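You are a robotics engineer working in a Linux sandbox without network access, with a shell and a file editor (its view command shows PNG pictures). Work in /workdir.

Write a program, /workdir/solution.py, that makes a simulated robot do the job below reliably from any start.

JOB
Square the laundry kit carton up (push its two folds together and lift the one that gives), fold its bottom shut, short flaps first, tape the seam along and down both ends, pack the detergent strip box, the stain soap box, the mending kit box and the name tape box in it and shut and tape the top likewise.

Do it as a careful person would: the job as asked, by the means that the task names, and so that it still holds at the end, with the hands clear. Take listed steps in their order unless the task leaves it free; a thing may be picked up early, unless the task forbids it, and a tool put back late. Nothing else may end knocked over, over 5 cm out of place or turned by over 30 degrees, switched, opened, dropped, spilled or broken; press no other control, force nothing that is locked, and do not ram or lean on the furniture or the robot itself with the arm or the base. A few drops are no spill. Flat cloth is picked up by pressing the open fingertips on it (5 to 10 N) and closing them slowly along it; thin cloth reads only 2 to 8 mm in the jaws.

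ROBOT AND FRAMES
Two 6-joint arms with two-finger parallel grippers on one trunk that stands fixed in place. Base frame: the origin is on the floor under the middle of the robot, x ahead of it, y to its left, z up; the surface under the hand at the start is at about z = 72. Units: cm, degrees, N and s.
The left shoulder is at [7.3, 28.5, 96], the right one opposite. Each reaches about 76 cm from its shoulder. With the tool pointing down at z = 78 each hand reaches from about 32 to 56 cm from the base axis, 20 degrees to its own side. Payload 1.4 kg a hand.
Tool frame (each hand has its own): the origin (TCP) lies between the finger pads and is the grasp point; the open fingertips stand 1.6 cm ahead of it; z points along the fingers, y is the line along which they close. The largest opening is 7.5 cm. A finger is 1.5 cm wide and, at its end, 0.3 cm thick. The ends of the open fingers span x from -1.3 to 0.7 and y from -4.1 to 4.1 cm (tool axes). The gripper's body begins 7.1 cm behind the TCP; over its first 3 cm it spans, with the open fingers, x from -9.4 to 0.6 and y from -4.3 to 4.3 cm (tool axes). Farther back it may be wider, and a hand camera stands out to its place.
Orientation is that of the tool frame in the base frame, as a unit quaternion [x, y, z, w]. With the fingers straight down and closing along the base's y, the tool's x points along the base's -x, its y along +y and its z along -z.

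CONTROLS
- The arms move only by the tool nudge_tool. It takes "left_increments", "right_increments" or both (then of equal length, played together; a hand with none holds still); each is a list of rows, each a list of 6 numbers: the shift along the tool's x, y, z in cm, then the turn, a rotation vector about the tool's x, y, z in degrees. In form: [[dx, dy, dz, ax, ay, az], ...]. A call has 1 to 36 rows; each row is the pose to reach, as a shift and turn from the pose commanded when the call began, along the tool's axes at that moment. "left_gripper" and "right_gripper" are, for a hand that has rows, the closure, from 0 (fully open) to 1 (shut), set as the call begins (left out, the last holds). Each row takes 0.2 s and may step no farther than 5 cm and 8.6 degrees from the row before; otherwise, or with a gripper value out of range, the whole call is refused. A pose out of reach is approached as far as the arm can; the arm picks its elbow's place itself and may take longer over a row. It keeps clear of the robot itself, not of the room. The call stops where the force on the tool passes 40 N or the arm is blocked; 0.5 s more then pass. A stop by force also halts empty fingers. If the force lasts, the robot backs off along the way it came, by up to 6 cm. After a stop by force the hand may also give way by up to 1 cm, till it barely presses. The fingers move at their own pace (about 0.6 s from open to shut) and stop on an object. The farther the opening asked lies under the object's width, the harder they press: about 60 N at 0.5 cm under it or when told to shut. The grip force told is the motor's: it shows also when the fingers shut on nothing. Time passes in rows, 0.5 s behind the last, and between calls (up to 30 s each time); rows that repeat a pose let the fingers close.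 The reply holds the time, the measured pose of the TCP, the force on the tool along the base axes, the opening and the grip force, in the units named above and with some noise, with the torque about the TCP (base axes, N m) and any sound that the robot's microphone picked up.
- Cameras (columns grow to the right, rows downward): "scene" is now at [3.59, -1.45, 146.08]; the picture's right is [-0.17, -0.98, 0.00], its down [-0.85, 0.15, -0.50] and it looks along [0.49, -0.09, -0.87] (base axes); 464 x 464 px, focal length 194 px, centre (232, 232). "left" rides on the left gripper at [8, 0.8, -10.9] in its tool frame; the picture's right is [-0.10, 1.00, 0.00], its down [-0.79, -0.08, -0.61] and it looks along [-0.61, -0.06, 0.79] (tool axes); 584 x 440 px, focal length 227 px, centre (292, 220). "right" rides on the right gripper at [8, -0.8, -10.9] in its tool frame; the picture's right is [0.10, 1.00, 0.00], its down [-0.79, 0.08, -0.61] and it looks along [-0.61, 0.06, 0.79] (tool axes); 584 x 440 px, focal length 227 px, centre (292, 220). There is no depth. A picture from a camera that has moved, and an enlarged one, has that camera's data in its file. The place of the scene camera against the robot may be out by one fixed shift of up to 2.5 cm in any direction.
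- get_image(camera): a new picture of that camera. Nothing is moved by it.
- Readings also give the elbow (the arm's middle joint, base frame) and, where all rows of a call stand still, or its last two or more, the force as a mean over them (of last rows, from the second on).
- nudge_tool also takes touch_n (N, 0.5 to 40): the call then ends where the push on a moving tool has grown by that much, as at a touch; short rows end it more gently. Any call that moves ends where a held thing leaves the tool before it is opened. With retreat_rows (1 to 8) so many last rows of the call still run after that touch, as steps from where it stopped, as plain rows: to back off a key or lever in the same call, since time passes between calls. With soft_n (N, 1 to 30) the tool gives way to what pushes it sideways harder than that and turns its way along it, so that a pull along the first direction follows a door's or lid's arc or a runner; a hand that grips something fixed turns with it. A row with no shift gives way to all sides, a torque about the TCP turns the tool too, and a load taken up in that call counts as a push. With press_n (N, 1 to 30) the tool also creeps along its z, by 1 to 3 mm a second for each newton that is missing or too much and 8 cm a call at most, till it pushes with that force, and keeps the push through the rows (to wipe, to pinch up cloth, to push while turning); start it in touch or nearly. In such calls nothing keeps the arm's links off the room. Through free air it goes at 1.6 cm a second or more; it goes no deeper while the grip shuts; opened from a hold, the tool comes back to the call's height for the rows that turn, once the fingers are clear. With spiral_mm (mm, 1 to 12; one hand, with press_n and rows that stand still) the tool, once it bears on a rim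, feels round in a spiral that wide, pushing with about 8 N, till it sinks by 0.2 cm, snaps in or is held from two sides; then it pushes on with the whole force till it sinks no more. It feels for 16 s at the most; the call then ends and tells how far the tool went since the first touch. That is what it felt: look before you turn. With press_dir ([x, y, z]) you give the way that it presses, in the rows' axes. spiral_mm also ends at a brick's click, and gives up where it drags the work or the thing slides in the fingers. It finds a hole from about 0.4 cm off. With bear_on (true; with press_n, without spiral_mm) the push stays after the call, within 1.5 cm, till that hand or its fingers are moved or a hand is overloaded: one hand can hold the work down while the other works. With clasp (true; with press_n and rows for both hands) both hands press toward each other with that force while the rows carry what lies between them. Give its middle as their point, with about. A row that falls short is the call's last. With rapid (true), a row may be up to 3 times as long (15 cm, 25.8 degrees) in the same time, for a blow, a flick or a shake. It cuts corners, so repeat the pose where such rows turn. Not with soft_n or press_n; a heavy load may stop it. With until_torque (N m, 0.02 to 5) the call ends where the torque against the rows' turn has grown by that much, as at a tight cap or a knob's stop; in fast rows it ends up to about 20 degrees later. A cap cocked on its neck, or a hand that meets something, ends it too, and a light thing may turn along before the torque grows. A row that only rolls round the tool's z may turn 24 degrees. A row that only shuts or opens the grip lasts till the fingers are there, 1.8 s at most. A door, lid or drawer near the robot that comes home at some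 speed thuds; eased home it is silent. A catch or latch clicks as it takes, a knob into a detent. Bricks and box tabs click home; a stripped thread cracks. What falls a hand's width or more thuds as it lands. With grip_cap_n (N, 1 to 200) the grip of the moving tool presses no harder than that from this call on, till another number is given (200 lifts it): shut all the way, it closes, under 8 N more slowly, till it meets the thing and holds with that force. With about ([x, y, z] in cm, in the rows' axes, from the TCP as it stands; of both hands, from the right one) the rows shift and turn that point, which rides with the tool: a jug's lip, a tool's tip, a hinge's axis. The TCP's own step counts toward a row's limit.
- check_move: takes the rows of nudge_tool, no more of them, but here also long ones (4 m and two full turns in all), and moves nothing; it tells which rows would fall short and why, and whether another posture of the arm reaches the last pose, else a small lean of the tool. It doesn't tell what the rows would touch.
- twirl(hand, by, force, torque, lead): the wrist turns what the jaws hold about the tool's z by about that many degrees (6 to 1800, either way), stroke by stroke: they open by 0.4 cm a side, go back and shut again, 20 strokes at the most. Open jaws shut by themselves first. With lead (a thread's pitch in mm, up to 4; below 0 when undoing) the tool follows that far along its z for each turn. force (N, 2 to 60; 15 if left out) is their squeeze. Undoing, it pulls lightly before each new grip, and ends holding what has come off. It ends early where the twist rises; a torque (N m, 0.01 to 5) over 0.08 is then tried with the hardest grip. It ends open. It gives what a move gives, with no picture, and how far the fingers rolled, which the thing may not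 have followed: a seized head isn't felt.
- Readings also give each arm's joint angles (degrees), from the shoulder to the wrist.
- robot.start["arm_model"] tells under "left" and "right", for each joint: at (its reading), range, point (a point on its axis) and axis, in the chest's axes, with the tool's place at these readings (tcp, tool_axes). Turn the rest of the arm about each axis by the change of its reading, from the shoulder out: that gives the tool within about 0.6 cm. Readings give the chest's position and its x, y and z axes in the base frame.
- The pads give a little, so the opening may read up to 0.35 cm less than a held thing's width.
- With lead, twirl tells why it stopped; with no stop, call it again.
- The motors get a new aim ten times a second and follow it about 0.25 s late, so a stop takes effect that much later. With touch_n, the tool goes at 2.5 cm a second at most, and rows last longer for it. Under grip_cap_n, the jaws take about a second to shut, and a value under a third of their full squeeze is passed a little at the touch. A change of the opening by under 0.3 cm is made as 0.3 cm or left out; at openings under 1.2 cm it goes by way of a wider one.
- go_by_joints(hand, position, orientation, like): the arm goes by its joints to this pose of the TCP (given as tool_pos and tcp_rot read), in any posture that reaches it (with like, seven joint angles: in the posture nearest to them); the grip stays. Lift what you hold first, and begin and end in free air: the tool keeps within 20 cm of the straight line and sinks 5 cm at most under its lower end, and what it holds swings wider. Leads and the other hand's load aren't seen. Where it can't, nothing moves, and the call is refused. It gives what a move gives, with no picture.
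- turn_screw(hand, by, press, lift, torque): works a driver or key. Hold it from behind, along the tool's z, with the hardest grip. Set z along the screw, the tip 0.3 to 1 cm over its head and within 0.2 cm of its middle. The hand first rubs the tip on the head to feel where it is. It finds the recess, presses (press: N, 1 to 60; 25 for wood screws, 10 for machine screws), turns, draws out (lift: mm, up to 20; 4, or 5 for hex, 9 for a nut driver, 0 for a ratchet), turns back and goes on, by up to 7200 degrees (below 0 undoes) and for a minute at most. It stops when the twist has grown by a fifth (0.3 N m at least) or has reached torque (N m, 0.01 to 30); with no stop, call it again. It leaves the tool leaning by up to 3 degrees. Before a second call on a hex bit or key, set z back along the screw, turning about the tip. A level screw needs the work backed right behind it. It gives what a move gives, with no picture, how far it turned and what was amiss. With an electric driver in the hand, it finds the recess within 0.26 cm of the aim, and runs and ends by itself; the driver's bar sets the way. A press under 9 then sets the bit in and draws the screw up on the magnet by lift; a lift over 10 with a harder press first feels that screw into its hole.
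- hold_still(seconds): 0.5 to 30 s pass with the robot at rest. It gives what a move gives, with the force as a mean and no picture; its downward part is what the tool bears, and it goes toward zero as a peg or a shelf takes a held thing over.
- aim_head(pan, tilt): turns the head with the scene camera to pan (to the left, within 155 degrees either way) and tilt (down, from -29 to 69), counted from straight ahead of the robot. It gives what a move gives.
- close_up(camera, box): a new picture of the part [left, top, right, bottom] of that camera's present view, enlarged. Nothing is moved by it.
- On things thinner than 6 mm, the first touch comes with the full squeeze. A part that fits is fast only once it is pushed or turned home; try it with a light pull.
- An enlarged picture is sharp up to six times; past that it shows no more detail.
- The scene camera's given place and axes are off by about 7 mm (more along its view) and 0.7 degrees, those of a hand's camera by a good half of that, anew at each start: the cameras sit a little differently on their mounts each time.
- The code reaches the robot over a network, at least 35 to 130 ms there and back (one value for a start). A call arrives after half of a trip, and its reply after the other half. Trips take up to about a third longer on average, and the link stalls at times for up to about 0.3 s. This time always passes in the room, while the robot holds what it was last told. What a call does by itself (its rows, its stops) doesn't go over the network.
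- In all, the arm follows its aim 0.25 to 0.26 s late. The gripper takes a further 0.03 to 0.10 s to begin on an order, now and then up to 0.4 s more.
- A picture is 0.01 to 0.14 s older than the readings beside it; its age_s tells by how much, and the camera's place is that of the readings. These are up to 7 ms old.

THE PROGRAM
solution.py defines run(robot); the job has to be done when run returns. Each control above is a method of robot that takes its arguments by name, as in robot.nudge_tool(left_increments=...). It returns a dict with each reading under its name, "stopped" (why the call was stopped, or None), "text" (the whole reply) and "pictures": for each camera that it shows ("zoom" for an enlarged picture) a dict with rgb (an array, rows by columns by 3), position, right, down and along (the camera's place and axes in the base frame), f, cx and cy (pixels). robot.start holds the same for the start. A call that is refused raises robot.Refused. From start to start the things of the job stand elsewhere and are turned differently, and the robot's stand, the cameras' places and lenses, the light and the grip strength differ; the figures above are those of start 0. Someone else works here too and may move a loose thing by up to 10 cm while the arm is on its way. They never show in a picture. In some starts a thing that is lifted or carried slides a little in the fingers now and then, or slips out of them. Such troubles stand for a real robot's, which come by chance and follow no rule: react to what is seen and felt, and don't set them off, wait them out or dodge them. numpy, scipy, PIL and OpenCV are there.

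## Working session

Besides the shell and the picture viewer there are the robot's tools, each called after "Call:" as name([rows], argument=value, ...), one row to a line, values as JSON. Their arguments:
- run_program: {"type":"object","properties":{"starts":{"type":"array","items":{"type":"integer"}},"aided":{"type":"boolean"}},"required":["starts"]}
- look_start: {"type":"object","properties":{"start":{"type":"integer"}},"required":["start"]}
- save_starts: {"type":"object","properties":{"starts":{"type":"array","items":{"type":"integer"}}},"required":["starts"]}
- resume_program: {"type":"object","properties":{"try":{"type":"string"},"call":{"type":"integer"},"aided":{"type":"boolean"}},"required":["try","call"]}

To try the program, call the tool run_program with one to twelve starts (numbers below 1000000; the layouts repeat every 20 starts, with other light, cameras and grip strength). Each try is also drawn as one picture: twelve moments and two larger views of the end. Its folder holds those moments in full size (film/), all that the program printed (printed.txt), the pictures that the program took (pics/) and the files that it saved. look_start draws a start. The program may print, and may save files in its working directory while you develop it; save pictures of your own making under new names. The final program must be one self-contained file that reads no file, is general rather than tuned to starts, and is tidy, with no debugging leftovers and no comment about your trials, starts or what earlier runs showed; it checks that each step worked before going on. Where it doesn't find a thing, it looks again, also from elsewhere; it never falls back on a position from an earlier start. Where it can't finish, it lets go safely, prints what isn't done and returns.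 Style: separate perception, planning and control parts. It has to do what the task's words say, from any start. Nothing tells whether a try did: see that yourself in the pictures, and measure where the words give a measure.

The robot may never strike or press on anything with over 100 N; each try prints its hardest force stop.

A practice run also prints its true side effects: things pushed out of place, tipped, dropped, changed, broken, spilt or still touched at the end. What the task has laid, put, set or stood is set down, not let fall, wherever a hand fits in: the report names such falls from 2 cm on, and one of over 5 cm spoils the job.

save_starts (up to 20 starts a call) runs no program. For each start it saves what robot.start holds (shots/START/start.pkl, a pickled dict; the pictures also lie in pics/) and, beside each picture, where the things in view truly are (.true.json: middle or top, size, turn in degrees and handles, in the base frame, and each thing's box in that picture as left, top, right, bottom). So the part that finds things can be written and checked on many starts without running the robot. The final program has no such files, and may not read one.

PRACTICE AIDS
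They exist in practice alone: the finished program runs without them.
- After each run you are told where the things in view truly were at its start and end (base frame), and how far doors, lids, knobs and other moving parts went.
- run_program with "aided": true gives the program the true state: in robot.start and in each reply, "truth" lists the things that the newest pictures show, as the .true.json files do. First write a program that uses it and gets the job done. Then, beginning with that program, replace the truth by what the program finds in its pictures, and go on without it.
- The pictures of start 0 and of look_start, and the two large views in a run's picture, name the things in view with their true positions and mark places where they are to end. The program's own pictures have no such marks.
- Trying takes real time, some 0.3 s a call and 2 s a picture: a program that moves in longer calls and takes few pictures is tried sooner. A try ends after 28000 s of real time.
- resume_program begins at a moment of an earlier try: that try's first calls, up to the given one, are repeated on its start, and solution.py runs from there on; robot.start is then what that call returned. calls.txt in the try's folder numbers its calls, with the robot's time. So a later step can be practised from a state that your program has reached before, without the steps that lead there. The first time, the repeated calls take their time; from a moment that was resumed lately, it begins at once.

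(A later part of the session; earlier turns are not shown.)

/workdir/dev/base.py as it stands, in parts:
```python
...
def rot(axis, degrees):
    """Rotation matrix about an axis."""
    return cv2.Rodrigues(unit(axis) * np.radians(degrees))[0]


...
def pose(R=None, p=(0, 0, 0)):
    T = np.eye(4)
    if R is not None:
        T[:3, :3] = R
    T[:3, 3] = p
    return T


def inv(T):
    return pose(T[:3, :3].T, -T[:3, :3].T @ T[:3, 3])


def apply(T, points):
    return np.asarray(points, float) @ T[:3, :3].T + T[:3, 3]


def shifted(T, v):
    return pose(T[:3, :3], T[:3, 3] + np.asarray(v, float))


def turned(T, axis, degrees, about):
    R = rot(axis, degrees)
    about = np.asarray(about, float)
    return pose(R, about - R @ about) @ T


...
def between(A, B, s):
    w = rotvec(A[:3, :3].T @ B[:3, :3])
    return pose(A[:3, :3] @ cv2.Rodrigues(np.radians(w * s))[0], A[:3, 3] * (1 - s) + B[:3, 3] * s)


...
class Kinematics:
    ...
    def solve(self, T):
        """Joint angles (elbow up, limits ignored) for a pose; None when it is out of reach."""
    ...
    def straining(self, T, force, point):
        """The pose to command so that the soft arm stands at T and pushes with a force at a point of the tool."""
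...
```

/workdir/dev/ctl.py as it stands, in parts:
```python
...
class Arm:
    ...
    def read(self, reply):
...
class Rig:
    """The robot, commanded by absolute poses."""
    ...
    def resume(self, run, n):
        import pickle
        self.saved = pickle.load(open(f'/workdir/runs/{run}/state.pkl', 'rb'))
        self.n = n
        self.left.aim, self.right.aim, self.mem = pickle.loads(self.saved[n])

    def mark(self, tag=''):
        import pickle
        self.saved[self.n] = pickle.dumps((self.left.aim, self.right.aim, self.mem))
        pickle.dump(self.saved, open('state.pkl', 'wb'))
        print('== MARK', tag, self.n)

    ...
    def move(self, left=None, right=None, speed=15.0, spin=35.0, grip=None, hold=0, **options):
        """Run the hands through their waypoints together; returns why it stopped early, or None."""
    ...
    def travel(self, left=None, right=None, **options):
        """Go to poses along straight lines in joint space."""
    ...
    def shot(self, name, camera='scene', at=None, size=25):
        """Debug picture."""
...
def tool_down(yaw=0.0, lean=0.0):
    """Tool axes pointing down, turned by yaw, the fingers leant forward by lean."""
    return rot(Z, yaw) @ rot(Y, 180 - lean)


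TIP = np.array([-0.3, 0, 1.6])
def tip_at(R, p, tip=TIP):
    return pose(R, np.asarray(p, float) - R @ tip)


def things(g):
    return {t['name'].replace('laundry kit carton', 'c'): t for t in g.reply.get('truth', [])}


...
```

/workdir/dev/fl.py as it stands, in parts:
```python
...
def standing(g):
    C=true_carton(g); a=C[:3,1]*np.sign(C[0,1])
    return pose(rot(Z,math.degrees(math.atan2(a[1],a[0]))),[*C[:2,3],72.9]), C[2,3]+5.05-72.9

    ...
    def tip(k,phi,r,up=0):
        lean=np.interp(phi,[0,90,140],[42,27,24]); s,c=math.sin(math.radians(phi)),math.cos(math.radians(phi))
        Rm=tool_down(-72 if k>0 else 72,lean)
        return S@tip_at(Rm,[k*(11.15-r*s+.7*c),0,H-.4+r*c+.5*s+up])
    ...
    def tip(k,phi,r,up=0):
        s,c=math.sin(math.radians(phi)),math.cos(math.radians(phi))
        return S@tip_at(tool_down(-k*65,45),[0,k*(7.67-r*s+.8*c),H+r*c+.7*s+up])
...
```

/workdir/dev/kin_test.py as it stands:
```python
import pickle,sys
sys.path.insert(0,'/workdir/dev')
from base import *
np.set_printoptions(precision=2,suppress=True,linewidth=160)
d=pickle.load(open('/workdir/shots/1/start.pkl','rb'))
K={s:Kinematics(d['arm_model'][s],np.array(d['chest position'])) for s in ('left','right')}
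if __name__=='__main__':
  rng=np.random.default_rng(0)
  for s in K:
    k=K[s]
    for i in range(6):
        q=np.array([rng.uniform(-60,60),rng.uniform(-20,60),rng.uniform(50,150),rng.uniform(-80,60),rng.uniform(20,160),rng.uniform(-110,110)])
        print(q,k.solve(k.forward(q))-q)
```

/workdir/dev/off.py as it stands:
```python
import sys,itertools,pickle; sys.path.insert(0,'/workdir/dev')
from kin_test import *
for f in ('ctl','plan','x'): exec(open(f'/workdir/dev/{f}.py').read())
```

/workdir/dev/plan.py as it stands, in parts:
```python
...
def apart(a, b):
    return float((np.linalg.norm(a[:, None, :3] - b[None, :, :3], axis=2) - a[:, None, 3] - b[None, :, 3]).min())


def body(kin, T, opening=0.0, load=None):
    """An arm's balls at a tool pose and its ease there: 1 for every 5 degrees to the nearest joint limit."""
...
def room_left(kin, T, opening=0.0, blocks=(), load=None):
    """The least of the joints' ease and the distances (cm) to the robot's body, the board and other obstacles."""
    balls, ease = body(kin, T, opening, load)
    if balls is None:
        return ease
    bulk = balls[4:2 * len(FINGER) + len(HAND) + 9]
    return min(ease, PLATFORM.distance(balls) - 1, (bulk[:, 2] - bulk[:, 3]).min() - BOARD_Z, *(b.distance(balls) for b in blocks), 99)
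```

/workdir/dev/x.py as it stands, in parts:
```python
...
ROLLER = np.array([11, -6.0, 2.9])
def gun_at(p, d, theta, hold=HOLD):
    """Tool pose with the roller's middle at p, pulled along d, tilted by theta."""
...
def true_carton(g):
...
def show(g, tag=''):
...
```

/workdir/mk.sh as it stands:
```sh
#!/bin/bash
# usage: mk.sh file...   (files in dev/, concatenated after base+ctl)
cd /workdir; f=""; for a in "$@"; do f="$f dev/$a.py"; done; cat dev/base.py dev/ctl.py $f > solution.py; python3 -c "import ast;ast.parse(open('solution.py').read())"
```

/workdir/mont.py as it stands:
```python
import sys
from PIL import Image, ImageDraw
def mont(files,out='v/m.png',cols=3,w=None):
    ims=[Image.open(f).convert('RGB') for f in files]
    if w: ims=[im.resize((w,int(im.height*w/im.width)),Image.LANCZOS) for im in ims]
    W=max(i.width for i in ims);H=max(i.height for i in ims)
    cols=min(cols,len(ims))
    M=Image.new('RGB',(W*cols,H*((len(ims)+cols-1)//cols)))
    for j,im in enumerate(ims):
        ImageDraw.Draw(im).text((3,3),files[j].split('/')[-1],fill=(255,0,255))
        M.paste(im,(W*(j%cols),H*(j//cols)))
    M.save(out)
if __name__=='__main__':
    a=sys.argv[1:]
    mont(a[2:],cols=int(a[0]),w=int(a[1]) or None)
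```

```bash
cd /workdir; cat > dev/y.py <<'EOF'

SHUT = np.vstack([np.linspace([xa, ya * s, 1.6], [xb, yb * s, -7.1], 18) for s in (1, -1)
                  for xa, xb, ya, yb in ((0.7, 0.6, 0.3, 2.0), (-1.0, -9.4, 0.3, 2.8))])


def bulge(R, toward, height):
    """How far the shut fingers stand out beyond their tip, toward a wall that rises `height` above the tip."""
    p = (SHUT - TIP) @ R.T
    return float((p[p[:, 2] <= height] @ toward).max())


def poke(R, p, toward, height=2.5, gap_=0.0):
    return tip_at(R, np.asarray(p) - Z * height - toward * (bulge(R, toward, height) + gap_))


def spin_standing(g, c1, az1):
    S, H = standing(g); az0 = math.degrees(math.atan2(S[1, 0], S[0, 0])); c0 = S[:2, 3]
    def hand(k, s, out=0, up=0):
        A = pose(rot(Z, az0 + (az1 - az0) * s), [*(c0 * (1 - s) + np.array(c1) * s), 72.9])
        R = tool_down(35 + 30 * s, 28) if k > 0 else tool_down(-50 - 10 * s, 30)
        return shifted(poke(R, apply(A, [k * 11.33, -k * 5.5, H]), -k * A[:3, 0], 2.5, out), up * Z)
    g.travel(left=hand(-1, 0, 2, 9), right=hand(1, 0, 2, 9), grip={'left': 1, 'right': 1})
    g.move(left=[hand(-1, 0, 2), hand(-1, 0)], right=[hand(1, 0, 2), hand(1, 0)], speed=8); show(g, 'touch')
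    for A in (np.linspace(0, .5, 6)[1:], np.linspace(.5, 1, 6)[1:]):
        g.move(left=[hand(-1, s) for s in A], right=[hand(1, s) for s in A], speed=7); show(g, 'spin')
    g.move(left=[hand(-1, 1, 3), hand(-1, 1, 3, 10)], right=[hand(1, 1, 3), hand(1, 1, 3, 10)], speed=12); show(g, 'spun')
    g.mark('spun')


REV = pose(tool_down(180, -10), [-9, -2.45, 2.3])


def stage_gun(g, G, G1):
    N = pose(tool_down(0, 10), [-9, -2.45, 2.3])
    T = G @ N
    g.travel(right=shifted(T, [0, 0, 12]), grip={'right': 0.3})
    g.move(right=T, speed=6, hold=3)
    g.move(right=T, grip={'right': 1}, hold=4)
    way = [shifted(between(G, G1, s) @ N, 3.5 * Z) for s in np.linspace(0, 1, 8)]
    g.move(right=way + [shifted(G1 @ N, 1.5 * Z)], speed=10)
    g.move(right=shifted(G1 @ N, -1 * Z), speed=2, touch_n=4)
    g.move(right=g.right.aim, grip={'right': 0.3}, hold=3)
    g.move(right=shifted(g.right.aim, 14 * Z))
    print([t for t in g.reply['truth'] if 'gun' in t['name']])
    g.mark('staged')


def take_gun(g, G1):
    T = G1 @ REV
    g.travel(right=shifted(T, [0, 0, 12]), grip={'right': 0.3})
    g.move(right=T, speed=6, hold=3)
    g.move(right=T, grip={'right': 1}, hold=4)
    g.move(right=shifted(T, [0, 0, 20]), speed=8, hold=1); print('gun', g.right.width, g.right.q)
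    g.mark('gun')
EOF
cat > dev/s_stage.py <<'EOF'
exec(open('/workdir/dev/off.py').read())
k=K['right']
for c in ((42,-38),(42,-45),(36,-45),(30,-50)):
  for az in (45,60,75,90,105):
    G=pose(rot(Z,az),[*c,72.9])
    print(c,az,[ (k.solve(G@pose(tool_down(y,l),[-9,-2.45,2.3])).round(0), round(room_left(k,G@pose(tool_down(y,l),[-9,-2.45,2.3]),5),1)) for y,l in ((0,10),(180,-10))])
EOF
python3 dev/s_stage.py | sed 's/array//g'
```

```text
(42, -38) 45 [(([-25.,  36., 113.,  28.,  81., -70.]), np.float64(4.5)), (([-39.,  36., 118.,  25.,  80.,  96.]), np.float64(3.6))]
(42, -38) 60 [(([-25.,  39., 106.,  34.,  80., -85.]), np.float64(4.5)), (([-38.,  42., 105.,  34.,  80.,  82.]), np.float64(3.6))]
(42, -38) 75 [(([-24.,  43.,  99.,  40.,  80., -99.]), np.float64(3.9)), (([-35.,  49.,  91.,  43.,  81.,  69.]), np.float64(3.6))]
(42, -38) 90 [(([ -22.,   47.,   92.,   45.,   81., -112.]), np.float64(1.1)), (([-32.,  57.,  76.,  53.,  82.,  57.]), np.float64(3.6))]
(42, -38) 105 [(([ -20.,   50.,   86.,   50.,   82., -125.]), np.float64(-1.5)), (([-28.,  64.,  61.,  62.,  83.,  46.]), np.float64(3.6))]
(42, -45) 45 [(([-34.,  41., 102.,  35.,  80., -79.]), np.float64(4.5)), (([-47.,  43., 103.,  34.,  80.,  88.]), np.float64(3.6))]
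(42, -45) 60 [(([-34.,  46.,  94.,  41.,  80., -94.]), np.float64(4.5)), (([-45.,  51.,  88.,  44.,  80.,  75.]), np.float64(3.6))]
(42, -45) 75 [(([ -32.,   49.,   86.,   47.,   80., -107.]), np.float64(2.1)), (([-42.,  59.,  72.,  54.,  81.,  62.]), np.float64(3.6))]
(42, -45) 90 [(([ -30.,   53.,   79.,   53.,   81., -121.]), np.float64(-0.6)), (([-39.,  68.,  54.,  64.,  82.,  51.]), np.float64(3.6))]
(42, -45) 105 [(([ -28.,   56.,   73.,   57.,   83., -134.]), np.float64(-3.1)), (([-35.,  80.,  29.,  78.,  84.,  39.]), np.float64(1.3))]
(36, -45) 45 [(([-40.,  34., 116.,  29.,  80., -85.]), np.float64(4.5)), (([-54.,  37., 114.,  30.,  80.,  81.]), np.float64(3.6))]
(36, -45) 60 [(([-39.,  38., 109.,  35.,  80., -99.]), np.float64(3.8)), (([-52.,  44., 102.,  38.,  81.,  68.]), np.float64(3.6))]
(36, -45) 75 [(([ -37.,   41.,  103.,   40.,   81., -112.]), np.float64(1.1)), (([-48.,  50.,  89.,  46.,  82.,  57.]), np.float64(3.6))]
(36, -45) 90 [(([ -35.,   44.,   98.,   44.,   82., -125.]), np.float64(-1.4)), (([-44.,  56.,  77.,  54.,  83.,  46.]), np.float64(3.6))]
(36, -45) 105 [(([ -32.,   46.,   93.,   48.,   83., -138.]), np.float64(-3.9)), (([-39.,  62.,  66.,  60.,  84.,  35.]), np.float64(3.6))]
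(30, -50) 45 [(([-53.,  34., 116.,  31.,  80., -98.]), np.float64(4.0)), (([-67.,  40., 109.,  34.,  81.,  68.]), np.float64(3.6))]
(30, -50) 60 [(([ -51.,   37.,  110.,   36.,   81., -111.]), np.float64(1.3)), (([-63.,  46.,  98.,  42.,  82.,  57.]), np.float64(3.6))]
(30, -50) 75 [(([ -49.,   40.,  105.,   41.,   82., -124.]), np.float64(-1.2)), (([-59.,  51.,  87.,  49.,  83.,  46.]), np.float64(3.6))]
(30, -50) 90 [(([ -46.,   42.,  101.,   44.,   83., -137.]), np.float64(-3.7)), (([-54.,  56.,  77.,  55.,  84.,  36.]), np.float64(3.6))]
(30, -50) 105 [(([ -43.,   43.,   98.,   47.,   85., -149.]), np.float64(-6.1)), (([-49.,  60.,  69.,  60.,  86.,  26.]), np.float64(3.6))]
```

```bash
cd /workdir; cat > dev/e22.py <<'EOF'
def run(robot):
    g=Rig(robot); R=g.right; L=g.left; g.VERBOSE=False
    g.resume('051_start18',54)
    spin_standing(g,(41,-13),-80)
    G=pose(rot(Z,-1),[39.8,-6.2,72.9])@pose(None,[3.55,-32.25,0])
    G1=shifted(turned(G,Z,42,apply(G,[-3,0,0])),[0,-3,0])
    stage_gun(g,G,G1)
    S,H=standing(g)
    hp=lambda z,f=0: L.kin.straining(S@tip_at(tool_down(5,45),[-6.5,0,H+z]),-f*Z,TIP)
    g.move(left=hp(9),grip={'left':0})
    g.move(left=[hp(2),hp(.5,8)],speed=4,hold=1); show(g,'8')
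    g.move(left=hp(.5,18),speed=4,hold=1); show(g,'18')
    g.mark('held')
    take_gun(g,G1); show(g,'gun')
EOF
./mk.sh plan x fl y e22
```

```text
(no output)
```

Call:
resume_program(try="051_start18", call=54, aided=true)

```text
start 18: the program crashed; ended at 210 s after 0 calls; force stops 0; side effects: none; picture: runs/055_start18/film.png
truly, at the start (base frame, cm): laundry kit carton middle [39.0, 2.3, 73.1], turned -91.0 degrees; detergent strip box middle [47.8, 25.2, 74.3], turned 122.0 degrees; laundry kit carton inside top [34.5, 2.4, 80.7], turned -91.0 degrees; stain soap box middle [35.4, 24.9, 74.4], turned 117.0 degrees; mending kit box middle [35.3, 35.8, 74.0], turned 173.0 degrees; name tape box middle [27.8, 27.0, 74.1], turned -94.0 degrees; laundry kit carton left bottom flap middle [30.5, 5.9, 73.7], turned to 0.0 degrees (shut 90.0, open 0.0); laundry kit carton front bottom flap middle [30.1, 2.4, 73.1], turned to 0.0 degrees (shut 90.0, open 0.0); laundry kit carton left wall middle [39.0, 5.8, 73.7], turned to 2.0 degrees (shut 90.0, open 0.0); laundry kit carton back bottom flap middle [29.9, -12.6, 74.0], turned to 0.0 degrees (shut 90.0, open 0.0); black work board middle [39.8, -6.2, 72.4], turned -91.0 degrees; laundry kit carton back wall middle [38.7, -12.7, 74.0], turned to 178.0 degrees (shut 90.0, open 0.0); laundry kit carton left top flap middle [47.5, 5.7, 73.7], turned to 0.0 degrees (shut 90.0, open 0.0); laundry kit carton front top flap middle [47.8, 2.2, 73.1], turned to 0.0 degrees (shut 90.0, open 0.0); laundry kit carton back top flap middle [47.6, -12.8, 74.0], turned to 0.0 degrees (shut 90.0, open 0.0)
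truly, at the end (base frame, cm): laundry kit carton middle [42.5, -6.9, 85.5], turned 11.0 degrees; detergent strip box middle [47.8, 25.2, 74.3], turned 122.0 degrees; stain soap box middle [35.3, 25.0, 74.4], turned 117.0 degrees; mending kit box middle [35.3, 35.8, 74.0], turned 173.0 degrees; name tape box middle [27.8, 27.0, 74.1], turned -94.0 degrees; laundry kit carton back bottom flap middle [40.8, 5.3, 92.9], turned to 53.4 degrees (shut 90.0, open 0.0); laundry kit carton front bottom flap middle [41.9, -3.9, 92.9], turned to 53.4 degrees (shut 90.0, open 0.0); laundry kit carton back wall middle [40.2, 8.3, 85.5], turned to 92.6 degrees (shut 90.0, open 0.0); laundry kit carton left bottom flap middle [34.1, -0.9, 89.7], turned to 98.5 degrees (shut 90.0, open 0.0); laundry kit carton right bottom flap middle [48.6, 2.3, 89.6], turned to 99.2 degrees (shut 90.0, open 0.0); laundry kit carton left wall middle [30.4, -1.5, 85.5], turned to 87.4 degrees (shut 90.0, open 0.0); laundry kit carton right wall middle [52.3, 2.9, 85.5], turned to 87.4 degrees (shut 90.0, open 0.0); laundry kit carton back top flap middle [40.2, 8.2, 76.7], turned to 1.9 degrees (shut 90.0, open 0.0); laundry kit carton front top flap middle [42.5, -6.9, 76.7], turned to 0.1 degrees (shut 90.0, open 0.0); laundry kit carton left top flap middle [30.5, -1.5, 77.1], turned to 1.4 degrees (shut 90.0, open 0.0); laundry kit carton right top flap middle [52.3, 2.9, 77.1], turned to -0.0 degrees (shut 90.0, open 0.0)
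truly, parts that move: laundry kit carton left bottom flap turns from 90 (shut) to 0 (open) degrees: 0 at the start, 0 to 106.5 on the way, 98.5 at the end; laundry kit carton front bottom flap turns from 90 (shut) to 0 (open) degrees: 0 at the start, 0 to 90.5 on the way, 53.4 at the end; laundry kit carton left wall turns from 90 (shut) to 0 (open) degrees: 2 at the start, 2 to 87.4 on the way, 87.4 at the end; laundry kit carton back bottom flap turns from 90 (shut) to 0 (open) degrees: 0 at the start, -0.5 to 90.6 on the way, 53.4 at the end; laundry kit carton back wall turns from 90 (shut) to 0 (open) degrees: 178 at the start, 92.6 to 178 on the way, 92.6 at the end; laundry kit carton left top flap turns from 90 (shut) to 0 (open) degrees: 0 at the start, 0 to 1.4 on the way, 1.4 at the end; laundry kit carton front top flap turns from 90 (shut) to 0 (open) degrees: 0 at the start, -0.2 to 1.7 on the way, 0.1 at the end; laundry kit carton back top flap turns from 90 (shut) to 0 (open) degrees: 0 at the start, 0 to 2.6 on the way, 1.9 at the end
Traceback (most recent call last):
  File "solution.py", line 711, in run
    spin_standing(g,(41,-13),-80)
    ~~~~~~~~~~~~~^^^^^^^^^^^^^^^^
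  File "solution.py", line 675, in spin_standing
    g.travel(left=hand(-1, 0, 2, 9), right=hand(1, 0, 2, 9), grip={'left': 1, 'right': 1})
    ~~~~~~~~^^^^^^^^^^^^^^^^^^^^^^^^^^^^^^^^^^^^^^^^^^^^^^^^^^^^^^^^^^^^^^^^^^^^^^^^^^^^^^
  File "solution.py", line 330, in travel
    n = max(2, int(max(np.abs(b - a).max() for a, b in ends.values()) / 6) + 1)
                   ~~~^^^^^^^^^^^^^^^^^^^^^^^^^^^^^^^^^^^^^^^^^^^^^^^
  File "solution.py", line 330, in <genexpr>
    n = max(2, int(max(np.abs(b - a).max() for a, b in ends.values()) / 6) + 1)
                              ~~^~~
TypeError: unsupported operand type(s) for -: 'NoneType' and 'float'
```

```bash
cd /workdir; cat >> dev/plan.py <<'EOF'


def rate(arm, poses, opening=0.0, blocks=(), load=None):
    """The least room along some key poses."""
    worst = 99.0
    for T in poses:
        worst = min(worst, room_left(arm.kin, T, opening, blocks, load))
        if worst < -10:
            break
    return worst


def best_pair(g, lefts, rights, opening=0.0, blocks=(), keep=8, enough=4.0):
    """Of each hand's options (cost, poses, tag), the two that leave the most room, also to each other."""
    short = []
    for arm, options in ((g.left, lefts), (g.right, rights)):
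        rated = [(min(rate(arm, poses, opening, blocks), enough) - cost, poses, tag) for cost, poses, tag in options]
        rated.sort(key=lambda r: -r[0])
        short.append([(r, [body(arm.kin, T, opening)[0] for T in poses], tag) for r, poses, tag in rated[:keep] if r > -10])
    pairs = [(min(a, b, min(apart(p, q) for p, q in zip(A, B)) - 1) + 0.2 * (a + b), s, t) for a, A, s in short[0] for b, B, t in short[1]]
    return max(pairs, key=lambda p: p[0]) if pairs else (-99, None, None)
EOF
python3 - <<'EOF'
s=open('/workdir/dev/y.py').read()
a=s.index("    def hand(k, s, out=0, up=0):"); b=s.index("    g.travel(left=hand(-1, 0, 2, 9)")
s=s[:a]+'''    def at(k, o, s, out=0, up=0):
        A = pose(rot(Z, az0 + (az1 - az0) * s), [*(c0 * (1 - s) + np.array(c1) * s), 72.9])
        R = tool_down(o[0] + o[1] * s, o[2])
        return shifted(poke(R, apply(A, [k * 11.33, -k * 5.5, H]), -k * A[:3, 0], 2.5, out), up * Z)
    opts = lambda k, yaws: [(0.02 * l, [at(k, (y, dy, l), 0, 2, 9)] + [at(k, (y, dy, l), s) for s in (0, .5, 1)] + [at(k, (y, dy, l), 1, 3, 10)], (y, dy, l)) for y in yaws for dy in (-30, 0, 30) for l in (25, 35, 45)]
    sc, ol, orr = best_pair(g, opts(-1, range(-90, 0, 15)), opts(1, range(15, 91, 15))); print('plan', sc, ol, orr)
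    hand = lambda k, *a: at(k, orr if k > 0 else ol, *a)
'''+s[b:]
open('/workdir/dev/y.py','w').write(s)
EOF
./mk.sh plan x fl y e22
```

```text
(no output)
```

Call:
resume_program(try="051_start18", call=54, aided=true)

```text
start 18: the program ran to its end; ended at 262 s after 19 calls; force stops 0; side effects: lk carton back bottom is still touched; lk carton front bottom is still touched; lk gun is still touched; picture: runs/056_start18/film.png
truly, at the start (base frame, cm): laundry kit carton middle [39.0, 2.3, 73.1], turned -91.0 degrees; detergent strip box middle [47.8, 25.2, 74.3], turned 122.0 degrees; laundry kit carton inside top [34.5, 2.4, 80.7], turned -91.0 degrees; stain soap box middle [35.4, 24.9, 74.4], turned 117.0 degrees; mending kit box middle [35.3, 35.8, 74.0], turned 173.0 degrees; name tape box middle [27.8, 27.0, 74.1], turned -94.0 degrees; laundry kit carton left bottom flap middle [30.5, 5.9, 73.7], turned to 0.0 degrees (shut 90.0, open 0.0); laundry kit carton front bottom flap middle [30.1, 2.4, 73.1], turned to 0.0 degrees (shut 90.0, open 0.0); laundry kit carton left wall middle [39.0, 5.8, 73.7], turned to 2.0 degrees (shut 90.0, open 0.0); laundry kit carton back bottom flap middle [29.9, -12.6, 74.0], turned to 0.0 degrees (shut 90.0, open 0.0); black work board middle [39.8, -6.2, 72.4], turned -91.0 degrees; laundry kit carton back wall middle [38.7, -12.7, 74.0], turned to 178.0 degrees (shut 90.0, open 0.0); laundry kit carton left top flap middle [47.5, 5.7, 73.7], turned to 0.0 degrees (shut 90.0, open 0.0); laundry kit carton front top flap middle [47.8, 2.2, 73.1], turned to 0.0 degrees (shut 90.0, open 0.0); laundry kit carton back top flap middle [47.6, -12.8, 74.0], turned to 0.0 degrees (shut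 90.0, open 0.0)
truly, at the end (base frame, cm): detergent strip box middle [47.8, 25.2, 74.3], turned 122.0 degrees; stain soap box middle [35.3, 25.0, 74.4], turned 117.0 degrees; mending kit box middle [35.3, 35.8, 74.0], turned 173.0 degrees; name tape box middle [27.8, 27.0, 74.1], turned -94.0 degrees; laundry kit carton left bottom flap middle [47.2, -3.6, 89.9], turned to 93.9 degrees (shut 90.0, open 0.0); laundry kit carton front bottom flap middle [54.2, -7.3, 91.1], turned to 83.0 degrees (shut 90.0, open 0.0); laundry kit carton left wall middle [43.3, -3.4, 85.5], turned to 87.4 degrees (shut 90.0, open 0.0); red tape gun middle [39.3, -42.7, 94.5], turned 41.0 degrees; laundry kit carton back bottom flap middle [54.9, 0.4, 90.6], turned to 90.6 degrees (shut 90.0, open 0.0); laundry kit carton back wall middle [54.9, 4.2, 85.5], turned to 92.6 degrees (shut 90.0, open 0.0); laundry kit carton right bottom flap middle [62.0, -3.3, 89.6], turned to 99.0 degrees (shut 90.0, open 0.0); laundry kit carton left top flap middle [43.4, -3.4, 77.0], turned to 1.4 degrees (shut 90.0, open 0.0); laundry kit carton back top flap middle [54.9, 4.2, 76.6], turned to 0.6 degrees (shut 90.0, open 0.0); black work board middle [39.8, -6.2, 72.4], turned -91.0 degrees; carton leaflet middle [76.3, 0.4, 85.3], turned -96.0 degrees
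truly, parts that move: laundry kit carton left bottom flap turns from 90 (shut) to 0 (open) degrees: 0 at the start, 0 to 98.5 on the way, 93.9 at the end; laundry kit carton front bottom flap turns from 90 (shut) to 0 (open) degrees: 0 at the start, 0 to 83 on the way, 83 at the end; laundry kit carton left wall turns from 90 (shut) to 0 (open) degrees: 2 at the start, 2 to 87.4 on the way, 87.4 at the end; laundry kit carton back bottom flap turns from 90 (shut) to 0 (open) degrees: 0 at the start, 0 to 90.6 on the way, 90.6 at the end; laundry kit carton back wall turns from 90 (shut) to 0 (open) degrees: 178 at the start, 92.6 to 178 on the way, 92.6 at the end; laundry kit carton left top flap turns from 90 (shut) to 0 (open) degrees: 0 at the start, 0 to 1.4 on the way, 1.4 at the end; laundry kit carton front top flap turns from 90 (shut) to 0 (open) degrees: 0 at the start, 0 to 0 on the way, 0 at the end; laundry kit carton back top flap turns from 90 (shut) to 0 (open) degrees: 0 at the start, 0 to 2.2 on the way, 0.6 at the end
plan 4.42 (-90, 30, 25) (15, -30, 45)
>> touch C[41.4  0.7 85.5] ex[ 0. -0. -1.] ey[-0.98 -0.17 -0.  ] Bb=53 Bt=2 Fb=77 Lb=98 Lw=87 Rb=99 FL [-1.   0.3  0.1] FR [ 3.8 -0.2  5.4]
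>> spin C[45.5  0.5 85.5] ex[ 0. -0. -1.] ey[-1.   -0.06 -0.  ] Bb=54 Fb=53 Lb=98 Lw=87 Rb=99 FL [-1.8 -0.2 -0.4] FR [ 1.   1.  -0.1]
>> spin C[55.7 -3.6 85.7] ex[-0.07 -0.   -1.  ] ey[-1.   -0.01  0.07] Bb=63 Fb=53 Lb=98 Lw=87 Rb=99 FL [-4.   2.7  3.4] FR [1.1 0.1 0.3]
>> spun C[54.5 -3.6 85.5] ex[ 0. -0. -1.] ey[-1.    0.02 -0.  ] Bb=53 Fb=53 Lb=94 Lw=87 Rb=99 FL [-2.   0.6 -0.4] FR [ 0.2 -0.1 -1. ]
== MARK spun 59
[{'name': 'red tape gun', 'centre': [40.1, -41.7, 75.8], 'size': [30.7, 12.5, 5.8], 'yaw': 41.0, 'tilt': 0, 'foot_top_z': [72.9, 78.7], 'handles': [[34.2, -49.1, 75.8]]}]
== MARK staged 66
>> 8 C[54.5 -3.6 85.5] ex[ 0. -0. -1.] ey[-1.    0.02 -0.  ] Bb=89 Fb=80 Lb=94 Lw=87 Rb=99 FL [-0.8 -0.4 10.5] FR [ 0.  -0.9 -0.1]
>> 18 C[54.5 -3.5 85.5] ex[ 0. -0. -1.] ey[-1.    0.02 -0.  ] Bb=91 Fb=83 Lb=94 Lw=87 Rb=99 FL [-0.3  0.1 20.2] FR [ 0.2  0.5 -0.8]
== MARK held 69
gun 2.19 [-41.3  15.7  98.6  65.9  79.9  98.1]
== MARK gun 73
>> gun C[54.5 -3.5 85.5] ex[ 0. -0. -1.] ey[-1.    0.02 -0.  ] Bb=91 Fb=83 Lb=94 Lw=87 Rb=99 FL [-0.3  0.2 19.2] FR [ 0.4  0.5 -4.4]
```

```bash
cd /workdir; python3 - <<'EOF'
s=open('/workdir/dev/y.py').read()
a=s.index("def spin_standing"); b=s.index("REV = ")
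s=s[:a]+'''def spin_standing(g, c1, az1):
    S, H = standing(g); az0 = math.degrees(math.atan2(S[1, 0], S[0, 0])); c0 = S[:2, 3]
    az0 += 180 * round((az1 - az0) / 180); sense = np.sign(az1 - az0)
    n = max((X, -X, Y, -Y), key=lambda v: (rot(Z, (az0 + az1) / 2) @ v)[1])
    half = np.array([11.33, 7.85, 0]); w = np.cross(Z, n) * sense
    def at(k, o, s, out=0, up=0):
        A = pose(rot(Z, az0 + (az1 - az0) * s), [*(c0 * (1 - s) + np.array(c1) * s), 72.9])
        R = tool_down(o[0] + o[1] * s, o[2])
        return shifted(poke(R, apply(A, k * (n * half + w * (half - 2.5)) + H * Z), -k * A[:3, :3] @ n, 3, out), up * Z)
    opts = lambda k: [(0.05 * abs(l - 40) + .02 * abs(y - 75), [at(k, (-k * y, dy, l), 0, 2, 9)] + [at(k, (-k * y, dy, l), s) for s in (0, .5, 1)] + [at(k, (-k * y, dy, l), 1, 3, 10)], (-k * y, dy, l)) for y in range(30, 101, 15) for dy in (-20, 0, 20) for l in (25, 40, 50)]
    sc, ol, orr = best_pair(g, opts(1), opts(-1)); print('plan', sc, ol, orr)
    hand = lambda k, *a: at(k, ol if k > 0 else orr, *a)
    g.move(left=hand(1, 0, 2, 9), right=hand(-1, 0, 2, 9), grip={'left': 1, 'right': 1})
    g.move(left=[hand(1, 0, 2), hand(1, 0)], right=[hand(-1, 0, 2), hand(-1, 0)], speed=8); show(g, 'touch')
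    A = np.linspace(0, 1, 7)[1:]
    g.move(left=[hand(1, s) for s in A], right=[hand(-1, s) for s in A], speed=7, hold=1); show(g, 'spin')
    g.move(left=[hand(1, 1, 3), hand(1, 1, 3, 10)], right=[hand(-1, 1, 3), hand(-1, 1, 3, 10)], speed=12); show(g, 'spun')
    g.mark('spun')


'''+s[b:]
open('/workdir/dev/y.py','w').write(s)
EOF
sed -i 's/    spin_standing(g,(41,-13),-80)/    spin_standing(g,(41,-7),-35); spin_standing(g,(41,-13),-80)/' dev/e22.py
sed -i 's/    S,H=standing(g)$/    S,H=standing(g); S=S if S[1,0]<0 else S@pose(rot(Z,180))/' dev/e22.py
./mk.sh plan x fl y e22
```

```text
(no output)
```

Call:
resume_program(try="051_start18", call=54, aided=true)

```text
start 18: the program ran to its end; ended at 268 s after 22 calls; force stops 0; side effects: lk carton back bottom is still touched; lk carton front bottom is still touched; lk gun is still touched; picture: runs/057_start18/film.png
truly, at the start (base frame, cm): laundry kit carton middle [39.0, 2.3, 73.1], turned -91.0 degrees; detergent strip box middle [47.8, 25.2, 74.3], turned 122.0 degrees; laundry kit carton inside top [34.5, 2.4, 80.7], turned -91.0 degrees; stain soap box middle [35.4, 24.9, 74.4], turned 117.0 degrees; mending kit box middle [35.3, 35.8, 74.0], turned 173.0 degrees; name tape box middle [27.8, 27.0, 74.1], turned -94.0 degrees; laundry kit carton left bottom flap middle [30.5, 5.9, 73.7], turned to 0.0 degrees (shut 90.0, open 0.0); laundry kit carton front bottom flap middle [30.1, 2.4, 73.1], turned to 0.0 degrees (shut 90.0, open 0.0); laundry kit carton left wall middle [39.0, 5.8, 73.7], turned to 2.0 degrees (shut 90.0, open 0.0); laundry kit carton back bottom flap middle [29.9, -12.6, 74.0], turned to 0.0 degrees (shut 90.0, open 0.0); black work board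 middle [39.8, -6.2, 72.4], turned -91.0 degrees; laundry kit carton back wall middle [38.7, -12.7, 74.0], turned to 178.0 degrees (shut 90.0, open 0.0); laundry kit carton left top flap middle [47.5, 5.7, 73.7], turned to 0.0 degrees (shut 90.0, open 0.0); laundry kit carton front top flap middle [47.8, 2.2, 73.1], turned to 0.0 degrees (shut 90.0, open 0.0); laundry kit carton back top flap middle [47.6, -12.8, 74.0], turned to 0.0 degrees (shut 90.0, open 0.0)
truly, at the end (base frame, cm): laundry kit carton middle [34.0, -14.4, 85.5], turned -73.0 degrees; detergent strip box middle [47.8, 25.2, 74.3], turned 122.0 degrees; stain soap box middle [35.3, 25.0, 74.4], turned 117.0 degrees; mending kit box middle [35.3, 35.8, 74.0], turned 173.0 degrees; name tape box middle [27.8, 27.0, 74.1], turned -94.0 degrees; laundry kit carton left bottom flap middle [39.2, -5.5, 90.0], turned to 93.2 degrees (shut 90.0, open 0.0); laundry kit carton left wall middle [38.2, -1.8, 85.5], turned to 87.4 degrees (shut 90.0, open 0.0); laundry kit carton front bottom flap middle [37.7, -13.3, 90.6], turned to 90.4 degrees (shut 90.0, open 0.0); red tape gun middle [39.1, -42.7, 94.5], turned 42.0 degrees; laundry kit carton back bottom flap middle [45.2, -11.7, 90.6], turned to 90.5 degrees (shut 90.0, open 0.0); laundry kit carton back wall middle [48.9, -10.6, 85.5], turned to 92.6 degrees (shut 90.0, open 0.0); laundry kit carton right bottom flap middle [43.8, -19.6, 89.6], turned to 99.0 degrees (shut 90.0, open 0.0); laundry kit carton left top flap middle [38.2, -1.9, 77.0], turned to 1.4 degrees (shut 90.0, open 0.0); laundry kit carton front top flap middle [34.1, -14.4, 76.6], turned to 0.5 degrees (shut 90.0, open 0.0); black work board middle [39.8, -6.2, 72.4], turned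 -91.0 degrees; carton leaflet middle [76.2, 0.4, 85.3], turned -97.0 degrees
truly, parts that move: laundry kit carton left bottom flap turns from 90 (shut) to 0 (open) degrees: 0 at the start, 0 to 98.5 on the way, 93.2 at the end; laundry kit carton front bottom flap turns from 90 (shut) to 0 (open) degrees: 0 at the start, 0 to 90.4 on the way, 90.4 at the end; laundry kit carton left wall turns from 90 (shut) to 0 (open) degrees: 2 at the start, 2 to 88.1 on the way, 87.4 at the end; laundry kit carton back bottom flap turns from 90 (shut) to 0 (open) degrees: 0 at the start, 0 to 90.5 on the way, 90.5 at the end; laundry kit carton back wall turns from 90 (shut) to 0 (open) degrees: 178 at the start, 91.9 to 178 on the way, 92.6 at the end; laundry kit carton left top flap turns from 90 (shut) to 0 (open) degrees: 0 at the start, 0 to 1.4 on the way, 1.4 at the end; laundry kit carton front top flap turns from 90 (shut) to 0 (open) degrees: 0 at the start, 0 to 0.5 on the way, 0.5 at the end; laundry kit carton back top flap turns from 90 (shut) to 0 (open) degrees: 0 at the start, 0 to 1.9 on the way, 0.3 at the end
plan 5.0 (-75, 20, 50) (75, 0, 40)
>> touch C[41.4  0.7 85.5] ex[ 0. -0. -1.] ey[-0.98 -0.17 -0.  ] Bb=53 Bt=2 Fb=53 Lb=98 Lw=87 Rb=99 FL [-1.3  0.   0.4] FR [-1.7 -0.9 -0.8]
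>> spin C[44.9 -8.8 85.5] ex[ 0. -0. -1.] ey[-0.83  0.56 -0.  ] Bb=53 Fb=53 Lb=93 Lw=88 Rb=99 FL [ 1.3 -0.7 -0.7] FR [ 0.5  0.6 -1. ]
>> spun C[44.9 -8.8 85.5] ex[ 0. -0. -1.] ey[-0.83  0.56 -0.  ] Bb=53 Fb=53 Lb=93 Lw=88 Rb=99 FL [ 0.1  0.7 -1.1] FR [ 0.5  0.  -1. ]
== MARK spun 58
plan 5.24 (-75, -20, 40) (60, -20, 40)
>> touch C[44.8 -8.8 85.5] ex[ 0. -0. -1.] ey[-0.83  0.56 -0.  ] Bb=53 Fb=53 Lb=93 Lw=88 Rb=99 FL [-1.6  0.4 -0.1] FR [ 1.9 -0.1  0.9]
>> spin C[ 41.4 -12.5  85.5] ex[-0. -0. -1.] ey[-0.27  0.96 -0.  ] Bb=53 Fb=53 Lb=93 Lw=87 Rb=99 FL [ 0.5  0.  -0.3] FR [ 1.7 -0.9 -0.7]
>> spun C[ 41.4 -12.5  85.5] ex[-0. -0. -1.] ey[-0.27  0.96 -0.  ] Bb=53 Fb=53 Lb=93 Lw=87 Rb=99 FL [-1.3  0.6 -0.7] FR [ 0.6  0.5 -0.7]
== MARK spun 62
[{'name': 'red tape gun', 'centre': [39.8, -41.7, 75.8], 'size': [30.7, 12.5, 5.8], 'yaw': 41.0, 'tilt': 0, 'foot_top_z': [72.9, 78.7], 'handles': [[33.9, -49.2, 75.8]]}]
== MARK staged 69
>> 8 C[ 41.4 -12.5  85.5] ex[-0. -0. -1.] ey[-0.27  0.96 -0.  ] Bb=83 Fb=86 Lb=93 Lw=87 Rb=99 FL [ 1.  -1.1  9.7] FR [ 0.4  1.2 -0.2]
>> 18 C[ 41.4 -12.5  85.5] ex[-0. -0. -1.] ey[-0.27  0.96 -0.  ] Bb=90 Fb=90 Lb=93 Lw=87 Rb=99 FL [ 0.2 -0.6 17.4] FR [-0.7 -0.4  0.6]
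== MARK held 72
gun 2.19 [-40.9  15.7  98.4  66.4  80.9  98.1]
== MARK gun 76
>> gun C[ 41.4 -12.5  85.5] ex[-0. -0. -1.] ey[-0.27  0.96 -0.  ] Bb=90 Fb=90 Lb=93 Lw=87 Rb=99 FL [-0.5 -0.3 17.8] FR [-0.8 -0.1 -4.7]
```

```bash
cd /workdir; cat > dev/tp.py <<'EOF'

def taper(g, hold=REV):
    R=g.right
    S,H=standing(g); S=S if S[1,0]<0 else S@pose(rot(Z,180))
    top=H+.18; d=-S[:3,0]
    RT=apply(inv(hold),ROLLER); GT=apply(inv(hold),[-1,-1,2.9])
    def P(a,z,th,fa=0,fz=0,t=0):
        T=gun_at(apply(S,[a,t,top+z]),d,th,hold)
        T=R.kin.straining(T,4.7*Z,GT)
        return R.kin.straining(T,S[:3,:3]@[fa,0,fz],RT)
    def st(tag):
        p=apply(inv(S)@R.pose,RT)-[0,0,top]; u=(inv(S)@R.pose@inv(hold))[:3,0]; C=true_carton(g)
        T=things(g); fl=[round(T[n]['now']) for n in ('c front bottom flap','c back bottom flap') if n in T]
        print(f"{tag} n={g.n} roller {p} th={math.degrees(math.atan2(-u[2],u[0])):.0f} C{apply(inv(S),C[:3,3]).round(1)} ex{(S[:3,:3].T@C[:3,0])[:2]} {fl} F{(S[:3,:3].T@R.force).round(1)} {g.reply.get('heard','')}")
    return S,H,top,P,st
EOF
cat > dev/e23.py <<'EOF'
def run(robot):
    g=Rig(robot); R=g.right; L=g.left; g.VERBOSE=False
    g.resume('057_start18',76)
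    S,H,top,P,st=taper(g)
    sh=lambda n,a: g.shot(n,at=apply(S,[a,0,top-2]),size=26)
    g.travel(right=P(19,5,80)); g.move(right=P(16,-5,84),hold=2); st('beside')
    g.mark('beside')
    g.move(right=P(12.6,-5,84,-2),speed=3,hold=2); st('touch'); sh('a0',12)
    g.move(right=P(12.6,-5,84,-5),speed=3,hold=2); st('press')
    g.move(right=P(12.6,-.5,80,-5,2),speed=3,hold=1); st('up')
    g.move(right=[P(12.2,.9,78,-4,-2),P(11,1.25,76,-3,-7),P(8,1.25,72,-2,-8)],speed=3,hold=1); st('top')
    g.move(right=P(2,1.25,64,-1.5,-8),speed=3,hold=1); st('mid'); sh('a1',8)
    g.mark('mid')
    g.move(left=[shifted(L.aim,4*Z),pose(tool_down(-30,35),[42,28,100])],speed=10); st('left off')
    g.move(right=[P(-3,1.25,57,-1.5,-8),P(-9,1.25,50,-1.5,-8)],speed=3,hold=1); st('-9'); sh('a2',-10)
    g.mark('-9')
    for i,p in enumerate(((-11.5,1.25,48,-1.5,-5),(-13,.8,46,-1,-2),(-13.8,-1,45,0,-2),(-13.5,-4,44,0,-2),(-13.3,-7.5,44,0,-2))):
        g.move(right=P(*p),speed=3,hold=1); st(str(p))
        if i>1: sh(f'a{1+i}',-11)
        g.mark()
EOF
./mk.sh plan x fl y tp e23
```

```text
(no output)
```

Call:
resume_program(try="057_start18", call=76, aided=true)

```text
start 18: the program ran to its end; ended at 314 s after 22 calls; force stops 0; side effects: lk gun is still touched; picture: runs/058_start18/film.png
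truly, at the start (base frame, cm): laundry kit carton middle [39.0, 2.3, 73.1], turned -91.0 degrees; detergent strip box middle [47.8, 25.2, 74.3], turned 122.0 degrees; laundry kit carton inside top [34.5, 2.4, 80.7], turned -91.0 degrees; stain soap box middle [35.4, 24.9, 74.4], turned 117.0 degrees; mending kit box middle [35.3, 35.8, 74.0], turned 173.0 degrees; name tape box middle [27.8, 27.0, 74.1], turned -94.0 degrees; laundry kit carton left bottom flap middle [30.5, 5.9, 73.7], turned to 0.0 degrees (shut 90.0, open 0.0); laundry kit carton front bottom flap middle [30.1, 2.4, 73.1], turned to 0.0 degrees (shut 90.0, open 0.0); laundry kit carton left wall middle [39.0, 5.8, 73.7], turned to 2.0 degrees (shut 90.0, open 0.0); laundry kit carton back bottom flap middle [29.9, -12.6, 74.0], turned to 0.0 degrees (shut 90.0, open 0.0); black work board middle [39.8, -6.2, 72.4], turned -91.0 degrees; laundry kit carton back wall middle [38.7, -12.7, 74.0], turned to 178.0 degrees (shut 90.0, open 0.0); laundry kit carton left top flap middle [47.5, 5.7, 73.7], turned to 0.0 degrees (shut 90.0, open 0.0); laundry kit carton front top flap middle [47.8, 2.2, 73.1], turned to 0.0 degrees (shut 90.0, open 0.0); laundry kit carton back top flap middle [47.6, -12.8, 74.0], turned to 0.0 degrees (shut 90.0, open 0.0)
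truly, at the end (base frame, cm): laundry kit carton middle [34.0, -14.3, 85.5], turned -71.0 degrees; detergent strip box middle [47.8, 25.2, 74.3], turned 122.0 degrees; laundry kit carton inside top [41.3, -11.9, 90.0], turned -71.0 degrees; stain soap box middle [35.3, 25.0, 74.4], turned 117.0 degrees; mending kit box middle [35.3, 35.8, 74.0], turned 173.0 degrees; name tape box middle [27.8, 27.0, 74.1], turned -94.0 degrees; red tape gun middle [34.0, 7.0, 98.2], turned -72.0 degrees; laundry kit carton left wall middle [37.8, -1.4, 85.5], turned to 88.7 degrees (shut 90.0, open 0.0); laundry kit carton left bottom flap middle [38.9, -5.1, 90.0], turned to 93.2 degrees (shut 90.0, open 0.0); laundry kit carton front bottom flap middle [37.6, -13.1, 90.6], turned to 90.4 degrees (shut 90.0, open 0.0); laundry kit carton back bottom flap middle [45.1, -11.0, 90.6], turned to 90.5 degrees (shut 90.0, open 0.0); laundry kit carton left top flap middle [37.8, -1.5, 77.1], turned to 1.4 degrees (shut 90.0, open 0.0); laundry kit carton back wall middle [48.7, -9.7, 85.5], turned to 91.3 degrees (shut 90.0, open 0.0); black work board middle [39.8, -6.2, 72.4], turned -91.0 degrees; laundry kit carton right bottom flap middle [43.8, -19.0, 89.6], turned to 99.0 degrees (shut 90.0, open 0.0); laundry kit carton front top flap middle [34.1, -14.3, 76.7], turned to 2.3 degrees (shut 90.0, open 0.0)
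truly, parts that move: laundry kit carton left bottom flap turns from 90 (shut) to 0 (open) degrees: 0 at the start, 0 to 98.5 on the way, 93.2 at the end; laundry kit carton front bottom flap turns from 90 (shut) to 0 (open) degrees: 0 at the start, 0 to 90.4 on the way, 90.4 at the end; laundry kit carton left wall turns from 90 (shut) to 0 (open) degrees: 2 at the start, 2 to 88.7 on the way, 88.7 at the end; laundry kit carton back bottom flap turns from 90 (shut) to 0 (open) degrees: 0 at the start, 0 to 90.5 on the way, 90.5 at the end; laundry kit carton back wall turns from 90 (shut) to 0 (open) degrees: 178 at the start, 91.3 to 178 on the way, 91.3 at the end; laundry kit carton left top flap turns from 90 (shut) to 0 (open) degrees: 0 at the start, 0 to 1.4 on the way, 1.4 at the end; laundry kit carton front top flap turns from 90 (shut) to 0 (open) degrees: 0 at the start, 0 to 2.3 on the way, 2.3 at the end; laundry kit carton back top flap turns from 90 (shut) to 0 (open) degrees: 0 at the start, 0 to 1.9 on the way, 0.4 at the end
beside n=79 roller [15.43 -0.07 -5.15] th=85 C[ 0.  -0.  12.6] ex[ 0. -0.] [90, 90] F[ 1.1 -0.9 -3.4] 
== MARK beside 79
touch n=80 roller [11.93  0.37 -4.86] th=86 C[ 0.  -0.  12.6] ex[ 0. -0.] [90, 90] F[ 3.   0.5 -4.1] 
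press n=83 roller [11.69  0.32 -4.92] th=87 C[-0.   0.  12.6] ex[-0. -0.] [90, 90] F[ 5.2 -0.7 -5.3] rip
up n=84 roller [7.44 0.85 0.43] th=90 C[-0.   0.  12.6] ex[-0. -0.] [90, 90] F[ 0.5 -0.1 -5. ] rip
top n=85 roller [ 5.27 -0.92 -0.03] th=78 C[-0.   0.  12.6] ex[-0. -0.] [90, 90] F[ 0.8 -0.2  0.6] 
mid n=86 roller [-0.25 -0.74  0.06] th=69 C[-0.   0.  12.6] ex[-0. -0.] [90, 90] F[ 0.8 -0.9 -1.1] snap
== MARK mid 87
left off n=88 roller [-0.47 -0.68  0.08] th=70 C[-0.5  0.1 12.6] ex[-0. -0.] [90, 90] F[ 1.8 -0.8  0.1] 
-9 n=89 roller [-13.5    0.23  -0.55] th=61 C[-0.5  0.1 12.6] ex[-0. -0.] [90, 90] F[ 0.9 -0.5 -5. ] rip, rip, rip
== MARK -9 90
(-11.5, 1.25, 48, -1.5, -5) n=91 roller [-15.39   0.49   0.26] th=57 C[-0.5  0.1 12.6] ex[ 0. -0.] [90, 90] F[ 1.6 -1.4 -5.2] 
== MARK  91
(-13, 0.8, 46, -1, -2) n=92 roller [-15.05   0.48   0.86] th=51 C[-0.5  0.1 12.6] ex[-0. -0.] [90, 90] F[-1.6  0.8 -2.9] 
== MARK  92
(-13.8, -1, 45, 0, -2) n=93 roller [-14.84   0.3   -0.53] th=48 C[-0.5  0.1 12.6] ex[-0. -0.] [90, 90] F[ 0.5 -0.5 -4.4] 
== MARK  94
(-13.5, -4, 44, 0, -2) n=95 roller [-14.59   0.13  -3.64] th=47 C[-0.5  0.1 12.6] ex[-0. -0.] [90, 90] F[ 0.3 -0.3 -3. ] 
== MARK  96
(-13.3, -7.5, 44, 0, -2) n=97 roller [-14.5    0.12  -7.02] th=47 C[-0.5  0.1 12.6] ex[-0. -0.] [90, 90] F[-0.6 -0.  -4.2] 
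== MARK  98
```

```bash
cd /workdir; python3 mont.py 3 450 runs/058_start18/a?.png
```

```text
(no output)
```

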